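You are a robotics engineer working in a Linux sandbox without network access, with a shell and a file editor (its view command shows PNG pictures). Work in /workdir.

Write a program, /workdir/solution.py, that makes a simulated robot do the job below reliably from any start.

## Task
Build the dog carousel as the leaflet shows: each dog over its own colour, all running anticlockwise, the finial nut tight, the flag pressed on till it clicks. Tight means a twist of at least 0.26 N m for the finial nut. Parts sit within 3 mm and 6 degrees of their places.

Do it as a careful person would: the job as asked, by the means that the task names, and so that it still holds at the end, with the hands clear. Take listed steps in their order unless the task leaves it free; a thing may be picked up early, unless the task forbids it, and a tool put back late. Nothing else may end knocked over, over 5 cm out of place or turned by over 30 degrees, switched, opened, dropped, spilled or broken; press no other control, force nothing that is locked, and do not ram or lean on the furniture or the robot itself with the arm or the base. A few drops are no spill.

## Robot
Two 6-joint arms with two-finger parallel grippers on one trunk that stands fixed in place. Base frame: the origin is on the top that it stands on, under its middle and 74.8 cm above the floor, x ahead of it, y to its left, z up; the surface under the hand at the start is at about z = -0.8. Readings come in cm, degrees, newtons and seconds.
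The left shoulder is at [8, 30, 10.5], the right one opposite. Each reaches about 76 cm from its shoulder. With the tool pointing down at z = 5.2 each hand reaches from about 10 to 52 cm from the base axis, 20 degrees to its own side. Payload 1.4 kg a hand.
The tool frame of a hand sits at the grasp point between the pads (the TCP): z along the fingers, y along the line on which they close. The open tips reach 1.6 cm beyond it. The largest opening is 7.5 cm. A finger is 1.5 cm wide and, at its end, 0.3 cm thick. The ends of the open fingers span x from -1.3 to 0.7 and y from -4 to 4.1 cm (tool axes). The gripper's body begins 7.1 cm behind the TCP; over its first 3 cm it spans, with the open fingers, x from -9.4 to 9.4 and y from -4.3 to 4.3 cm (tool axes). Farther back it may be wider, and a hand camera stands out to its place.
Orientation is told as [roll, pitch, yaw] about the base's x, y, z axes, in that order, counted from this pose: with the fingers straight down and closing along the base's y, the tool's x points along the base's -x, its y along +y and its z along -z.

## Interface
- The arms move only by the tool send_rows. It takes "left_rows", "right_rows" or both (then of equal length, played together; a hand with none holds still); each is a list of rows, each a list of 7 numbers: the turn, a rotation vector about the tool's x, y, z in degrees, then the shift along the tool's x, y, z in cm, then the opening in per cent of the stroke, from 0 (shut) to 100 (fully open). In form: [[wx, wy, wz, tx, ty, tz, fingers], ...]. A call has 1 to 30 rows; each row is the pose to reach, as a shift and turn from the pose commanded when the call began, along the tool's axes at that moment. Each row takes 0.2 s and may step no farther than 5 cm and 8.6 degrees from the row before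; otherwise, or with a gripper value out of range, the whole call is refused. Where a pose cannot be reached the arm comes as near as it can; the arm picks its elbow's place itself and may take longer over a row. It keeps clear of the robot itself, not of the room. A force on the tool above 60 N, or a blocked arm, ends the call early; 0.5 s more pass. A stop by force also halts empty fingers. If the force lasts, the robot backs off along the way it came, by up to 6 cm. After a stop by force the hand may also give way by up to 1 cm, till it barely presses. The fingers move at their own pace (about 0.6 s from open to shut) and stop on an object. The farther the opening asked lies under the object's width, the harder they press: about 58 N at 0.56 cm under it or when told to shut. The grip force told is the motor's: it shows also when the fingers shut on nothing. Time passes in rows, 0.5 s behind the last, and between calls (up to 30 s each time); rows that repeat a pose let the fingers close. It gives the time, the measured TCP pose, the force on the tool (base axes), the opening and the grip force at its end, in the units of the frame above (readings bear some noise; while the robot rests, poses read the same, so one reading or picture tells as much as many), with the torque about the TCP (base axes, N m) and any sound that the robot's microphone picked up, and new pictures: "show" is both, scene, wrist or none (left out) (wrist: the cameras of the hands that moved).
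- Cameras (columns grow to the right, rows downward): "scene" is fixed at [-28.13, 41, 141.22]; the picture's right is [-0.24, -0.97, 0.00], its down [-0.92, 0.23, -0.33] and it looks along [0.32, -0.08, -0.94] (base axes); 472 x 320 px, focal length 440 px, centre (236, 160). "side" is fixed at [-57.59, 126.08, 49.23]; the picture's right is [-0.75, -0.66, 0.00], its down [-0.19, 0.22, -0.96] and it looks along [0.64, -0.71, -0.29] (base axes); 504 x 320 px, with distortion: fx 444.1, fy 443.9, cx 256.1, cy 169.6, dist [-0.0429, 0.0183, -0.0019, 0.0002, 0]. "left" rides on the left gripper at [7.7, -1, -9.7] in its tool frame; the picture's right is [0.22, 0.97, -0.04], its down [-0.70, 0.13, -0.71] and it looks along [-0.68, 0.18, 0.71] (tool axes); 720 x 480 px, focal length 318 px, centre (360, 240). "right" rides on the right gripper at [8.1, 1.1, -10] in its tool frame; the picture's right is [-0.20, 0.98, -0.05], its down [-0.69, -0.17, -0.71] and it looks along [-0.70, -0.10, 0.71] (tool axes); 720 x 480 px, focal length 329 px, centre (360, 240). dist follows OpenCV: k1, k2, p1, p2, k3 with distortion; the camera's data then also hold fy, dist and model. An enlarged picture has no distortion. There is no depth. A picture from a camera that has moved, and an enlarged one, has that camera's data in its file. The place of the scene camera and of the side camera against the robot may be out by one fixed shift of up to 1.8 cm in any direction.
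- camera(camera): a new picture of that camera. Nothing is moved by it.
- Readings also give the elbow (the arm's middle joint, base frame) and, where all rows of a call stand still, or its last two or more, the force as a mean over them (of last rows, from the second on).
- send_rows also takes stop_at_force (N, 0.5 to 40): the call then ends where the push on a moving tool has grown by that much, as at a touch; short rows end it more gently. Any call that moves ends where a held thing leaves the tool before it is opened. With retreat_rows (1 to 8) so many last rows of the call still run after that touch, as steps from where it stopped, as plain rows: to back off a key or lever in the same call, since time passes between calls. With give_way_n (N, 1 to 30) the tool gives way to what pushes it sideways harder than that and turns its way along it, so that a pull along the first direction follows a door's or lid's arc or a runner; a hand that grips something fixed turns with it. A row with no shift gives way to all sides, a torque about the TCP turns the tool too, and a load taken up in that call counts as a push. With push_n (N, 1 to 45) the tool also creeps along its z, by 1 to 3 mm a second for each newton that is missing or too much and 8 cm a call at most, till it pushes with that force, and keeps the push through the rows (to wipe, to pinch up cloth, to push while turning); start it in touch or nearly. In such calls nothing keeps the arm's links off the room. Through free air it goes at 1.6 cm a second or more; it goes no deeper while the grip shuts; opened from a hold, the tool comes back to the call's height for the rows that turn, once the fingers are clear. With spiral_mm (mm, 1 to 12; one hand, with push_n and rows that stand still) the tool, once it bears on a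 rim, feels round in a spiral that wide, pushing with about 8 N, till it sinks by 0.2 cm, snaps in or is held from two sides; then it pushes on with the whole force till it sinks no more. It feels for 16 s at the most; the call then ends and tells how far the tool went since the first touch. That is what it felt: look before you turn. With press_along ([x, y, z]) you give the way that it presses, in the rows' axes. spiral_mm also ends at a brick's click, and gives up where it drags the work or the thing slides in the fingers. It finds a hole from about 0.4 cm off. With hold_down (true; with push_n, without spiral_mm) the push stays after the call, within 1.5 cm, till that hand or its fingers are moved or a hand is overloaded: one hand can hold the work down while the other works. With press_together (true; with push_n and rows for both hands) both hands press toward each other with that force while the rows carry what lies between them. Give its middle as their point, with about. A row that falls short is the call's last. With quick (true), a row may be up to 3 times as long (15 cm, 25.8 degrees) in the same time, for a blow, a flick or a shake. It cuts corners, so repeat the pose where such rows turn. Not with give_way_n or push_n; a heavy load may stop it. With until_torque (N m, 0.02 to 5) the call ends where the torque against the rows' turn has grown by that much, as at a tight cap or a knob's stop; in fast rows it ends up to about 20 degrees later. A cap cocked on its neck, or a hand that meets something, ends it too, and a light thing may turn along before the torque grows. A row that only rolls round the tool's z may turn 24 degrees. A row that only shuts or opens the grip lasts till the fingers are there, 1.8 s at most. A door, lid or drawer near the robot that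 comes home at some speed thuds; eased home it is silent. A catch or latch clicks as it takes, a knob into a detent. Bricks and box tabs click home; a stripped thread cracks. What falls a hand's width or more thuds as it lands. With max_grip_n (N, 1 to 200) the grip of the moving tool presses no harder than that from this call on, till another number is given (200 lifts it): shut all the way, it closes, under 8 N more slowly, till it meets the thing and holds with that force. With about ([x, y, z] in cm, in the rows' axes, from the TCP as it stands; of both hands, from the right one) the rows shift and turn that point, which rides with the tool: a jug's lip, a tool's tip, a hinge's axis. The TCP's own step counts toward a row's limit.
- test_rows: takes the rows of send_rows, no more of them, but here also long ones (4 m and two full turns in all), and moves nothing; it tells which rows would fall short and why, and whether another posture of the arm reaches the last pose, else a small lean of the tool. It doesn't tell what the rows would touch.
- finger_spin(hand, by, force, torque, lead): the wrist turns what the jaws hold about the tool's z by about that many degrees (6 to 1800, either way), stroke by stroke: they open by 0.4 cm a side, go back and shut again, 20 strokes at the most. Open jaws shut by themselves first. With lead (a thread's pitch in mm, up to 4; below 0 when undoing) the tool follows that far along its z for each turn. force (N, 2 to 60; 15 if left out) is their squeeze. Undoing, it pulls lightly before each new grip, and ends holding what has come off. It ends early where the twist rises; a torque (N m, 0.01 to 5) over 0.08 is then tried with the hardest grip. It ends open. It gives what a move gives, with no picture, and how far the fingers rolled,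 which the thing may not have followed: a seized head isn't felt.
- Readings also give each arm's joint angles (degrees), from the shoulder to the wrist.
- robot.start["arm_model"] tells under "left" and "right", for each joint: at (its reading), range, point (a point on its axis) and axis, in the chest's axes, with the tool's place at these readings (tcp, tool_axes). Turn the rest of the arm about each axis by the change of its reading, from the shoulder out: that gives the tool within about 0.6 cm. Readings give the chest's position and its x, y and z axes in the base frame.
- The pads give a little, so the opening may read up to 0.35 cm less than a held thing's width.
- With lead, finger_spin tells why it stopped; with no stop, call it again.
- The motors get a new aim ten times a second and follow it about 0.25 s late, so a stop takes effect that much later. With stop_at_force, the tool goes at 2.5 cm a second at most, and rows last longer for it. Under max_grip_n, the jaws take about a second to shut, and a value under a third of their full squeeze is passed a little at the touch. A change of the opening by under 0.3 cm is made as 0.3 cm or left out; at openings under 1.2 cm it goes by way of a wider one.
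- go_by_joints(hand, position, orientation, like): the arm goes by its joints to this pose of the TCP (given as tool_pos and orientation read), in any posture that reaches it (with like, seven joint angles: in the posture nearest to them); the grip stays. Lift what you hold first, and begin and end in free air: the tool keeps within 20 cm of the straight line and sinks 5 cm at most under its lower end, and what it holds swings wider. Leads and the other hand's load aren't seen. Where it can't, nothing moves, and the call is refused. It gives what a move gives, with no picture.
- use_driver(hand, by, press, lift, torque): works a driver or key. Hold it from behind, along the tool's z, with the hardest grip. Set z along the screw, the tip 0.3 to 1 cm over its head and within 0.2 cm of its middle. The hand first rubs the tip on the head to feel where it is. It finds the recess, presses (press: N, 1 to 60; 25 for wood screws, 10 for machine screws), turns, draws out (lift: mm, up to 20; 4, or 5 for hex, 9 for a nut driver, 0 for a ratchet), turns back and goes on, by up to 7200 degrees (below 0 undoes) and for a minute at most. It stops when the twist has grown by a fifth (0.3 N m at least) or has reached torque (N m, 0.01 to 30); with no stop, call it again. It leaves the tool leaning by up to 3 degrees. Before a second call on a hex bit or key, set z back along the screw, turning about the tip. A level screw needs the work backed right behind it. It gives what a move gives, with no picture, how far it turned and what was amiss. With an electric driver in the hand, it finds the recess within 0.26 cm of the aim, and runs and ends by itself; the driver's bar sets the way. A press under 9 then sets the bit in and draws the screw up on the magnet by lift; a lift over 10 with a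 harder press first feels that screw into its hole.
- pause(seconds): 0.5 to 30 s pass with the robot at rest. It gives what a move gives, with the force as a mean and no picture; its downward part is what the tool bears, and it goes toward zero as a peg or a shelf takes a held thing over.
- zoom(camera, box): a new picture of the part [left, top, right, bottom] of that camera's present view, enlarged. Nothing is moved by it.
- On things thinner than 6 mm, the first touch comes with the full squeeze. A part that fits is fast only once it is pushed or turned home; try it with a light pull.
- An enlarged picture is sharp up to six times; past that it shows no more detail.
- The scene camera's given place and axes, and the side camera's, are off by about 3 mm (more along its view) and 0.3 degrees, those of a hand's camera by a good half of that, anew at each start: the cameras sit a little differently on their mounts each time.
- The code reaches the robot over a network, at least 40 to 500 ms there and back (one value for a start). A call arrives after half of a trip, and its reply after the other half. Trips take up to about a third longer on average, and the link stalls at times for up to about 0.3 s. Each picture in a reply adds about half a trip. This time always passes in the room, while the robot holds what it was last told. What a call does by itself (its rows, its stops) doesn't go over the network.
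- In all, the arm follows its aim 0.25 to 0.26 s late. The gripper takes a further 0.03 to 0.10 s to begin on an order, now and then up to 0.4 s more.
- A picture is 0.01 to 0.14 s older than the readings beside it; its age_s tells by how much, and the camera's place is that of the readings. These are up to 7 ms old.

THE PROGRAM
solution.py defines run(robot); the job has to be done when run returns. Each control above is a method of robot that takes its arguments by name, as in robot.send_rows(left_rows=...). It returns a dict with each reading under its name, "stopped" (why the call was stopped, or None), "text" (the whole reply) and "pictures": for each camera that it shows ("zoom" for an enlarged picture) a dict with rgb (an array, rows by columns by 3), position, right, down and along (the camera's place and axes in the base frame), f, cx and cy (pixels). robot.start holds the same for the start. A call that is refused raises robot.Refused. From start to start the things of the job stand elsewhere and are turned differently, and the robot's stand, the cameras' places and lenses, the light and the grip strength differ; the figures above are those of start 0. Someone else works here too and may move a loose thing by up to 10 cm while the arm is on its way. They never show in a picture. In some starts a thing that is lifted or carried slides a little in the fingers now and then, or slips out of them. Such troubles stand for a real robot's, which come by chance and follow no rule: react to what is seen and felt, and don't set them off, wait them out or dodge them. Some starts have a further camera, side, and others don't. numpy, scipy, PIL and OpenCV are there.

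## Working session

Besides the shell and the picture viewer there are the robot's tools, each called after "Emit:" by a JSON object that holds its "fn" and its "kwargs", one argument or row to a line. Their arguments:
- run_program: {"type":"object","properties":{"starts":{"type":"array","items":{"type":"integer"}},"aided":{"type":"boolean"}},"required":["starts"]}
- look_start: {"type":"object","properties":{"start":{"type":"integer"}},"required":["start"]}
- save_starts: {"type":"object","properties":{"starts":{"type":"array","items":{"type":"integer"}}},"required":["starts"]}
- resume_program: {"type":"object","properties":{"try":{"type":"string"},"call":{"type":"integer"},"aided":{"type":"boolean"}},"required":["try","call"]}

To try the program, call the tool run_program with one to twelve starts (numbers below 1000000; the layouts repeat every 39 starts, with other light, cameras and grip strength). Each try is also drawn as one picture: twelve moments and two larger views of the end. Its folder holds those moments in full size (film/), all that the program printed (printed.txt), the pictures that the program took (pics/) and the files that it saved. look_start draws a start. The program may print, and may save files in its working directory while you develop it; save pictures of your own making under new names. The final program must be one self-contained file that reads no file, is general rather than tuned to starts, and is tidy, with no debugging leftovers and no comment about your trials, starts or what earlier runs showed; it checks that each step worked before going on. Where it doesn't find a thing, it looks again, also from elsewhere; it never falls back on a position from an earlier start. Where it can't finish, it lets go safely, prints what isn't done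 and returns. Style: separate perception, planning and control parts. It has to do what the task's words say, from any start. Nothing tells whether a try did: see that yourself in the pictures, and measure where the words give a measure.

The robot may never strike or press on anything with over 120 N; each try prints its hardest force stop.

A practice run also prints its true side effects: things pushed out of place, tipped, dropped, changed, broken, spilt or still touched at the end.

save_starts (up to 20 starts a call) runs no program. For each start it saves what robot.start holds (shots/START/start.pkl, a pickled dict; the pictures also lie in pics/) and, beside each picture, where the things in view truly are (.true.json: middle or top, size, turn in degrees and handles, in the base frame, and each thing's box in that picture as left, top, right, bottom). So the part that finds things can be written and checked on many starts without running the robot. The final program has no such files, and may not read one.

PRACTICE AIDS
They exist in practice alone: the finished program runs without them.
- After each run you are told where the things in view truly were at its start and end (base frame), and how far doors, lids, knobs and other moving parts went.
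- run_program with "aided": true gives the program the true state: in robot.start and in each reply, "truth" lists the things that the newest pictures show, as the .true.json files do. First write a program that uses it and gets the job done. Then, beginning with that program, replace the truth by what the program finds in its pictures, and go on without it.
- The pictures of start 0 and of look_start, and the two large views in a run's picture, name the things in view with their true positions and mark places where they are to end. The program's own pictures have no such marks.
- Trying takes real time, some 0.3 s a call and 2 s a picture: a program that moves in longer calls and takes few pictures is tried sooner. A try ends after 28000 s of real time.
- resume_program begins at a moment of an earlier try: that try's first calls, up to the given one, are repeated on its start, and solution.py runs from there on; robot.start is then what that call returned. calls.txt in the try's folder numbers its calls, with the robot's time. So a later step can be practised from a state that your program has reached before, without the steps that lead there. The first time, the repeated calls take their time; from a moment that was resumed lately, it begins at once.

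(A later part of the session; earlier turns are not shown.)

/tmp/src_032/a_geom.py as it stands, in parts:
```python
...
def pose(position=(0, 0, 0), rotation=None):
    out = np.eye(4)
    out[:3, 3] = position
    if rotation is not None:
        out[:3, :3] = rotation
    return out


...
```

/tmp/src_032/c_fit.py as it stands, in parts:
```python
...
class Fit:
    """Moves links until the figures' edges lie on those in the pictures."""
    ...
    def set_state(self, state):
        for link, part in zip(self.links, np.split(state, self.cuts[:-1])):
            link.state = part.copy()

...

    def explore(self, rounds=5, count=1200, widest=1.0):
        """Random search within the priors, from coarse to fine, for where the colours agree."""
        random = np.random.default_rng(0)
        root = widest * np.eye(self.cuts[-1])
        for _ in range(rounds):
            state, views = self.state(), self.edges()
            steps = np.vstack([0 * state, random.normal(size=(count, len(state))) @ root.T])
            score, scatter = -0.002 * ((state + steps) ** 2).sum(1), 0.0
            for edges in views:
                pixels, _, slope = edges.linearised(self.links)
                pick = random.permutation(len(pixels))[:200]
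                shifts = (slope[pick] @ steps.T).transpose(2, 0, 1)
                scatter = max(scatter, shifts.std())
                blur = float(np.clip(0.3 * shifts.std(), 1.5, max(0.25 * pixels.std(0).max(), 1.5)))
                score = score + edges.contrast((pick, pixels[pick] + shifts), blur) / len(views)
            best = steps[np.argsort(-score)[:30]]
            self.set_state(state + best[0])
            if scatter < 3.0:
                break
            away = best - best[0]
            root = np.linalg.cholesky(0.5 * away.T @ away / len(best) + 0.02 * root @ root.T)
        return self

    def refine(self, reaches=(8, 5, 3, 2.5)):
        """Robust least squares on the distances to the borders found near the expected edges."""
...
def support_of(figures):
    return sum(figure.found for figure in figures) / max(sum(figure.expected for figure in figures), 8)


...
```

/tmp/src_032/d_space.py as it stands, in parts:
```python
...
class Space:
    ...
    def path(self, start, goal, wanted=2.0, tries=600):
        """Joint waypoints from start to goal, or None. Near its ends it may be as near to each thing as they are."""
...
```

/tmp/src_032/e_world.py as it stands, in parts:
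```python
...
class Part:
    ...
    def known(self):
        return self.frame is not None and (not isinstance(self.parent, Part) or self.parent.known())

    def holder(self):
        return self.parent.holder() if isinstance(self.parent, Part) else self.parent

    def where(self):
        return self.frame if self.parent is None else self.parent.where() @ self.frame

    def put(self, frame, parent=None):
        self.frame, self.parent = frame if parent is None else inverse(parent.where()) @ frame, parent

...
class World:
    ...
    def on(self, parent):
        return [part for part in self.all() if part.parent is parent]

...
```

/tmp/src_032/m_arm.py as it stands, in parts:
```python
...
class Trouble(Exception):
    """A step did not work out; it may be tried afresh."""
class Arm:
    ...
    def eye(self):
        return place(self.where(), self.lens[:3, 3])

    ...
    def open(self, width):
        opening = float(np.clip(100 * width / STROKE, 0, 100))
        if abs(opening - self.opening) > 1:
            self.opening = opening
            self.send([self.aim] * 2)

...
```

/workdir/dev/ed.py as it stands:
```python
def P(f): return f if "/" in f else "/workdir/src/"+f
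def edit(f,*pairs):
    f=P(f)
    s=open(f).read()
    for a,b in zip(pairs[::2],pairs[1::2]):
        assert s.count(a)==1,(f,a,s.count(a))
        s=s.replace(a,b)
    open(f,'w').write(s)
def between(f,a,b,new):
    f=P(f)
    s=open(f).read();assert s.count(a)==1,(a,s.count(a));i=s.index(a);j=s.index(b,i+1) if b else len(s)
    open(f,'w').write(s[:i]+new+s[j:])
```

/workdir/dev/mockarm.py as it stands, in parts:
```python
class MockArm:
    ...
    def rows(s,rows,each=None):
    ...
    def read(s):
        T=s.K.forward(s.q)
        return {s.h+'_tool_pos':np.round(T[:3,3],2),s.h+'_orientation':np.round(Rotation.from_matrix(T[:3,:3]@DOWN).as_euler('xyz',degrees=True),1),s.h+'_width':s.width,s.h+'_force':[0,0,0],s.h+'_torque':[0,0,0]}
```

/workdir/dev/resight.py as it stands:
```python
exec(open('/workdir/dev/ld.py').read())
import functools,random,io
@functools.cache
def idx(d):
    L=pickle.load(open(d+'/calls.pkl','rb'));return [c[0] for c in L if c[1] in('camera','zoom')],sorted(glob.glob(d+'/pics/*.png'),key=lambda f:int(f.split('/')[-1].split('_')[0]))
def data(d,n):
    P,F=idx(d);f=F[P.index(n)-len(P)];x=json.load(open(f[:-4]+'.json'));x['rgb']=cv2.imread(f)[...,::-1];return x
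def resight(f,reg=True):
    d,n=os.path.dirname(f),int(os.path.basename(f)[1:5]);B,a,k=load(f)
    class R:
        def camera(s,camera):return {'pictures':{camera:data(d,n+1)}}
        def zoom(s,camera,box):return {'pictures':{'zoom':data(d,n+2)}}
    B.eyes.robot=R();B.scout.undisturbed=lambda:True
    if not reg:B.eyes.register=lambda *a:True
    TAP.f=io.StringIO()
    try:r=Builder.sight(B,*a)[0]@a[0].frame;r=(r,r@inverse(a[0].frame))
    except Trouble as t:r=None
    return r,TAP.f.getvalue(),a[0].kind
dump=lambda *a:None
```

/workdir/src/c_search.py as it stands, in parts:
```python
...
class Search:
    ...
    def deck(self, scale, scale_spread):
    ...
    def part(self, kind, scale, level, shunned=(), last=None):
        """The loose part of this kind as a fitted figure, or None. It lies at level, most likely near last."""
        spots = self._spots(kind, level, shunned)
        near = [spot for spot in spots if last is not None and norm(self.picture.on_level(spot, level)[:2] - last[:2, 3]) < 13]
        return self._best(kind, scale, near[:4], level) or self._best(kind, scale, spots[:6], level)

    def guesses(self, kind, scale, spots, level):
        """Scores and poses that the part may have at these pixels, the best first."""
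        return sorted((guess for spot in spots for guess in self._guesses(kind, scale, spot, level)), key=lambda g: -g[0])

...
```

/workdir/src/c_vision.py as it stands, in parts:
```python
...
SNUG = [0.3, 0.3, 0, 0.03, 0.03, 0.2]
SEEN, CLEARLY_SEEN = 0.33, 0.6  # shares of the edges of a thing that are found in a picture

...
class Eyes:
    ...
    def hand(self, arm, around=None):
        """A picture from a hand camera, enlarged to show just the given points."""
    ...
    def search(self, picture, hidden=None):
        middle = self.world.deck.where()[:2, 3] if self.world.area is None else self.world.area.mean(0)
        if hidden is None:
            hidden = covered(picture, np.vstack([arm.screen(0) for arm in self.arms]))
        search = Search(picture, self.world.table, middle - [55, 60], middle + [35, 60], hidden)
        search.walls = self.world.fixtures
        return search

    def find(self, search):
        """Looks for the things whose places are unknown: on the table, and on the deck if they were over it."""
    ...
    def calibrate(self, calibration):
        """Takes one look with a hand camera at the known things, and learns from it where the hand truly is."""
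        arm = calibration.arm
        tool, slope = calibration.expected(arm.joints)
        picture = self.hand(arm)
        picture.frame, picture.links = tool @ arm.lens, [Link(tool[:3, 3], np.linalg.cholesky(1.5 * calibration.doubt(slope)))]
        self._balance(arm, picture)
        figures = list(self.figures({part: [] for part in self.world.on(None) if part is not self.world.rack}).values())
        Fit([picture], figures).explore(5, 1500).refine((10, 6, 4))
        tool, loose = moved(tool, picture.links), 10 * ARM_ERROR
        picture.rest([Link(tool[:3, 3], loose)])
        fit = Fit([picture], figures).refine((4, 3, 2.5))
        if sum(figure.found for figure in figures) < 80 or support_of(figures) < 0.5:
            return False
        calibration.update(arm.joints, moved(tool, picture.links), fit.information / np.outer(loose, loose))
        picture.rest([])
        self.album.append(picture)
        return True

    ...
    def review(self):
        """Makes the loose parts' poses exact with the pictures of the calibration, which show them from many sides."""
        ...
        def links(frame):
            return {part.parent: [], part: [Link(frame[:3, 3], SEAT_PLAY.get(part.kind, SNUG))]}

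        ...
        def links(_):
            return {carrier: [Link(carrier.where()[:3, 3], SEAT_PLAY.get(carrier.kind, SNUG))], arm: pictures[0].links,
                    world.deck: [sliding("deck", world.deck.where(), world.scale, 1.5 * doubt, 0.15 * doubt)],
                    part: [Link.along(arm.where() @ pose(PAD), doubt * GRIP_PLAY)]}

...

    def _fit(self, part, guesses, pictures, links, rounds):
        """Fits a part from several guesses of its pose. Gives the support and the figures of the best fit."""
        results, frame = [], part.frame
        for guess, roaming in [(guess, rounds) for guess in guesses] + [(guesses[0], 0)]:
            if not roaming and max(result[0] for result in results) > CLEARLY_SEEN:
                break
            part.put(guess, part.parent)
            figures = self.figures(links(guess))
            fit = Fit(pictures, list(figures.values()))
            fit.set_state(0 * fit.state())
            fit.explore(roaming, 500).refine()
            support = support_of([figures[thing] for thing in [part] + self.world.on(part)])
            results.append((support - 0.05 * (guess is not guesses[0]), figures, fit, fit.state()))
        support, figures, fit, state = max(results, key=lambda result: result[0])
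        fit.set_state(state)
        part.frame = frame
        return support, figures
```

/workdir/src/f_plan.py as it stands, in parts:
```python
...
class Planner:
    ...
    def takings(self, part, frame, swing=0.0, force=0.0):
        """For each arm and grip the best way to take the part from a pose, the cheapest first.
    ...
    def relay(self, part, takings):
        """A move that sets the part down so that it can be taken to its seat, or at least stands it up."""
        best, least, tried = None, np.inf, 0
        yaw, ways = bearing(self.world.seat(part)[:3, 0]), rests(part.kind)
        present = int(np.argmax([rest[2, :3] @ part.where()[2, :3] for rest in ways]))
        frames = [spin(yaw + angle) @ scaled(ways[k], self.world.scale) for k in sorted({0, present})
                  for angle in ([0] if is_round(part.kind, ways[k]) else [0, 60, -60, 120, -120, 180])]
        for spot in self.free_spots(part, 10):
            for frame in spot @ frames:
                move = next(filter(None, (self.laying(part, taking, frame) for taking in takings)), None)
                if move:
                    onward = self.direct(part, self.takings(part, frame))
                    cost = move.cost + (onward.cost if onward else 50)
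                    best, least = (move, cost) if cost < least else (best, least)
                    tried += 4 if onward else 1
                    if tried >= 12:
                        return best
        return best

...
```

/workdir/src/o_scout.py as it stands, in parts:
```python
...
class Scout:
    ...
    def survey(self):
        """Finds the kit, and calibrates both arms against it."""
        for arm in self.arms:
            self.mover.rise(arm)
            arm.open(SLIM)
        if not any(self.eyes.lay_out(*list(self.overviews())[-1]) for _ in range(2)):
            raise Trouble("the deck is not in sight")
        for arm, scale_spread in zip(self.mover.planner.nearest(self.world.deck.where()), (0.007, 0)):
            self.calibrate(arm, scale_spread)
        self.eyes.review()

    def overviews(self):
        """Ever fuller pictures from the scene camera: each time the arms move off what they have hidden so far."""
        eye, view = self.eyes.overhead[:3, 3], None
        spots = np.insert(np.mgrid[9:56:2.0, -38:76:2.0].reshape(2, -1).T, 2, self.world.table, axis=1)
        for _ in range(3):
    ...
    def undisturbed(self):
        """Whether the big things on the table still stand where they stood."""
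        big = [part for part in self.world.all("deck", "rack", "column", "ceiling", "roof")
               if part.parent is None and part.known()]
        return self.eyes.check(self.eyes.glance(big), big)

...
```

```bash
cd /workdir && python3 - <<'E'
import sys; sys.path.insert(0,'dev')
from ed import *
between('c_vision.py','''    def _fit(self, part, guesses, pictures, links, rounds):''',None,
'''    def _fit(self, part, guesses, pictures, links, rounds):
        """Fits a part from several guesses of its pose. Gives the support and the figures of the best fit.

        Where the fit is poor it is tried anew without a search, and then with a search for the part alone.
        """
        results, frame = [], part.frame
        attempts = [(guess, rounds, 0) for guess in guesses] + [(guesses[0], 0, alone) for alone in (0, 4)]
        for guess, roaming, alone in attempts if part.parent else attempts[:-1]:
            if not roaming and max(result[0] for result in results) > CLEARLY_SEEN:
                break
            part.put(guess, part.parent)
            figures = self.figures(freedom := links(guess))
            fit = Fit(pictures, list(figures.values()))
            fit.set_state(0 * fit.state())
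            fit.explore(roaming, 500).refine()
            if alone:
                fit.explore(alone, 500, freedom[part]).refine()
            support = support_of([figures[thing] for thing in [part] + self.world.on(part)])
            results.append((support - 0.05 * (guess is not guesses[0]), figures, fit, fit.state()))
        support, figures, fit, state = max(results, key=lambda result: result[0])
        fit.set_state(state)
        part.frame = frame
        return support, figures
''')
edit('c_vision.py','0.33, 0.6  #','0.33, 0.7  #')
edit('c_fit.py','''    def explore(self, rounds=5, count=1200, widest=1.0):
        """Random search within the priors, from coarse to fine, for where the colours agree."""
        random = np.random.default_rng(0)
        root = widest * np.eye(self.cuts[-1])
''','''    def explore(self, rounds, count, only=()):
        """Random search within the priors of all links or of some, from coarse to fine, for where the colours agree."""
        random, root = np.random.default_rng(0), np.eye(self.cuts[-1])
        if only:
            chosen = np.concatenate([[link in only] * len(link.state) for link in self.links])
            root = np.diag(np.where(chosen, 1.5, 0.02))
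            self.set_state(np.where(chosen, 0.0, self.state()))
''')
E
grep -n "explore(" src/*.py | cut -c1-140; cat > /tmp/a6.py <<'E'
exec(open('/workdir/dev/resight.py').read())
t=time.time();rows=[]
for d in sorted(glob.glob('runs/032_*')):
    prev=0
    for l in open(d+'/log.txt'):
        m=re.match(r'\[(\d+) .*measure \w+ (\S+) n\d+ g\d p2',l)
        if m and int(m[1])!=prev:
            prev=int(m[1]);rows.append((float(m[2]),f'{d}/s{prev-2:04d}_sight.pk'))
print(len(rows),np.percentile([r[0] for r in rows],[2,5,10,25,50]))
for s,f in [(0.93,'runs/032_start17/s1008_sight.pk')]+sorted(r for r in rows if not(r[1].startswith('runs/032_start13/s0') and 260<int(r[1][18:22])<700))[:32]:
    t0=time.time();a,la,kind=resight(f)
    print(f[9:-9],kind,s,*re.findall(r'measure \w+ (\S+ \S+) .* d(\[.*?\]) deck (\S+)\[',la)[-1],'FAIL'*(a is None),f'{time.time()-t0:.0f}s')
    if time.time()-t>500:break
E
export OMP_NUM_THREADS=1; python3 /tmp/a6.py | sed -E 's/ +/ /g;s/\[ /[/g;s/([ \[-])0\./\1./g'
```

```text
src/c_fit.py:312:    def explore(self, rounds, count, only=()):
src/c_search.py:118:            Fit([self.picture], [deck]).explore(3, 300).refine((5, 3, 2.5))
src/c_vision.py:182:        Fit([picture], figures).explore(5, 1500).refine((10, 6, 4))
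src/c_vision.py:338:            fit.explore(roaming, 500).refine()
src/c_vision.py:340:                fit.explore(alone, 500, freedom[part]).refine()
430 [.49 .52 .62 .76 .82]
start17/s1008 ceiling .93 .55 n412 [.09 .11 -. -.06 .04 .06] 278/311 5s
start13/s1139 orange .26 .71 n158 [.07 .68 .22 .08 -.03 -.1 ] 433/461 9s
start13/s1135 orange .31 .69 n149 [-.39 -.89 -.2 .05 .04 .06] 395/421 6s
start12/s1517 flag .32 .56 n213 [2.02 .11 2.21 .15 .18 -.08] 0/0 2s
start2/s0831 red .34 .45 n116 [-3.76 .36 -.29 -.03 -.44 .38] 215/245 5s
start18/s0653 yellow .38 .82 n146 [-.04 -.28 .37 -.01 .02 -.05] 464/499 9s
start13/s0257 pole .4 .84 n220 [-.04 .08 -. -.01 -. -.01] 548/614 1s
start2/s0786 red .4 .83 n135 [.04 -.35 -.1 .02 .13 .26] 271/312 4s
start18/s0765 red .42 .41 n97 [.59 1.45 -.01 .1 -.08 -.1 ] 328/375 6s
start17/s0826 purple .51 .85 n100 [.02 -1.56 .14 .02 .02 -. ] 237/268 4s
start2/s0839 red .52 .50 n115 [.12 -.02 .05 -.01 -.06 .04] 193/227 4s
start0/s1757 flag .56 .57 n190 [.57 -1.1 -.93 .1 .01 -.14] 0/0 2s
start16/s1004 roof .56 .72 n387 [-.38 .09 .02 -.11 .01 .06] 270/306 3s
start17/s0852 purple .56 .56 n95 [-.04 .01 -.06 .01 . -. ] 229/265 5s
start17/s0873 purple .56 .57 n97 [-.17 -.19 -.1 . -.01 -. ] 235/270 5s
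start12/s1039 roof .57 .58 n368 [.4 .65 .02 .04 .02 -.07] 259/295 4s
start0/s1761 flag .58 .60 n206 [-.01 -.01 -.16 .03 . .01] 0/0 2s
start17/s0834 purple .58 .88 n100 [.32 .17 .26 -.17 -.04 .16] 240/274 5s
start16/s1011 roof .59 .58 n323 [.48 -.14 -.01 .01 .01 . ] 269/309 4s
start13/s1149 orange .6 .68 n144 [-.14 .06 -.04 .1 -.03 -.06] 404/430 6s
start15/s1598 flag .6 .60 n149 [-.48 -.09 .65 .01 -.03 .01] 0/0 2s
start12/s1047 roof .61 .61 n372 [-.23 -.02 -. -.01 -.01 .01] 254/290 4s
start15/s1592 flag .61 .61 n153 [.38 .15 5.21 -.06 .11 -.1 ] 0/0 2s
start16/s1429 flag .62 .66 n136 [-.17 .32 3.47 -.06 -.07 -.1 ] 0/0 2s
start17/s1152 nut .62 .62 n72 [-.05 -.01 .01 -.06 .01 .04] 272/346 5s
start17/s1442 flag .62 .65 n130 [-.21 .3 3.18 -.28 -.1 .31] 0/0 2s
start18/s1486 flag .63 .67 n215 [.57 .31 -.26 -.01 .03 .02] 0/0 2s
start19/s1632 flag .64 .63 n139 [.37 -.3 -.51 -.01 -.02 -.01] 0/0 2s
start17/s1083 roof .65 .79 n337 [-.5 -1.23 -.02 .29 -.1 .29] 258/299 5s
start18/s1478 flag .65 .65 n185 [.01 .46 1.76 -.09 .08 .02] 0/0 2s
start2/s0454 pole .65 .64 n193 [-.18 .1 .01 -.03 -.03 .06] 551/636 3s
start21/s1111 roof .65 .64 n321 [-.46 .46 .01 -.16 .01 -.06] 249/299 4s
start0/s0429 pole .66 .66 n184 [-.06 -. . -.01 -. .01] 503/587 3s
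```

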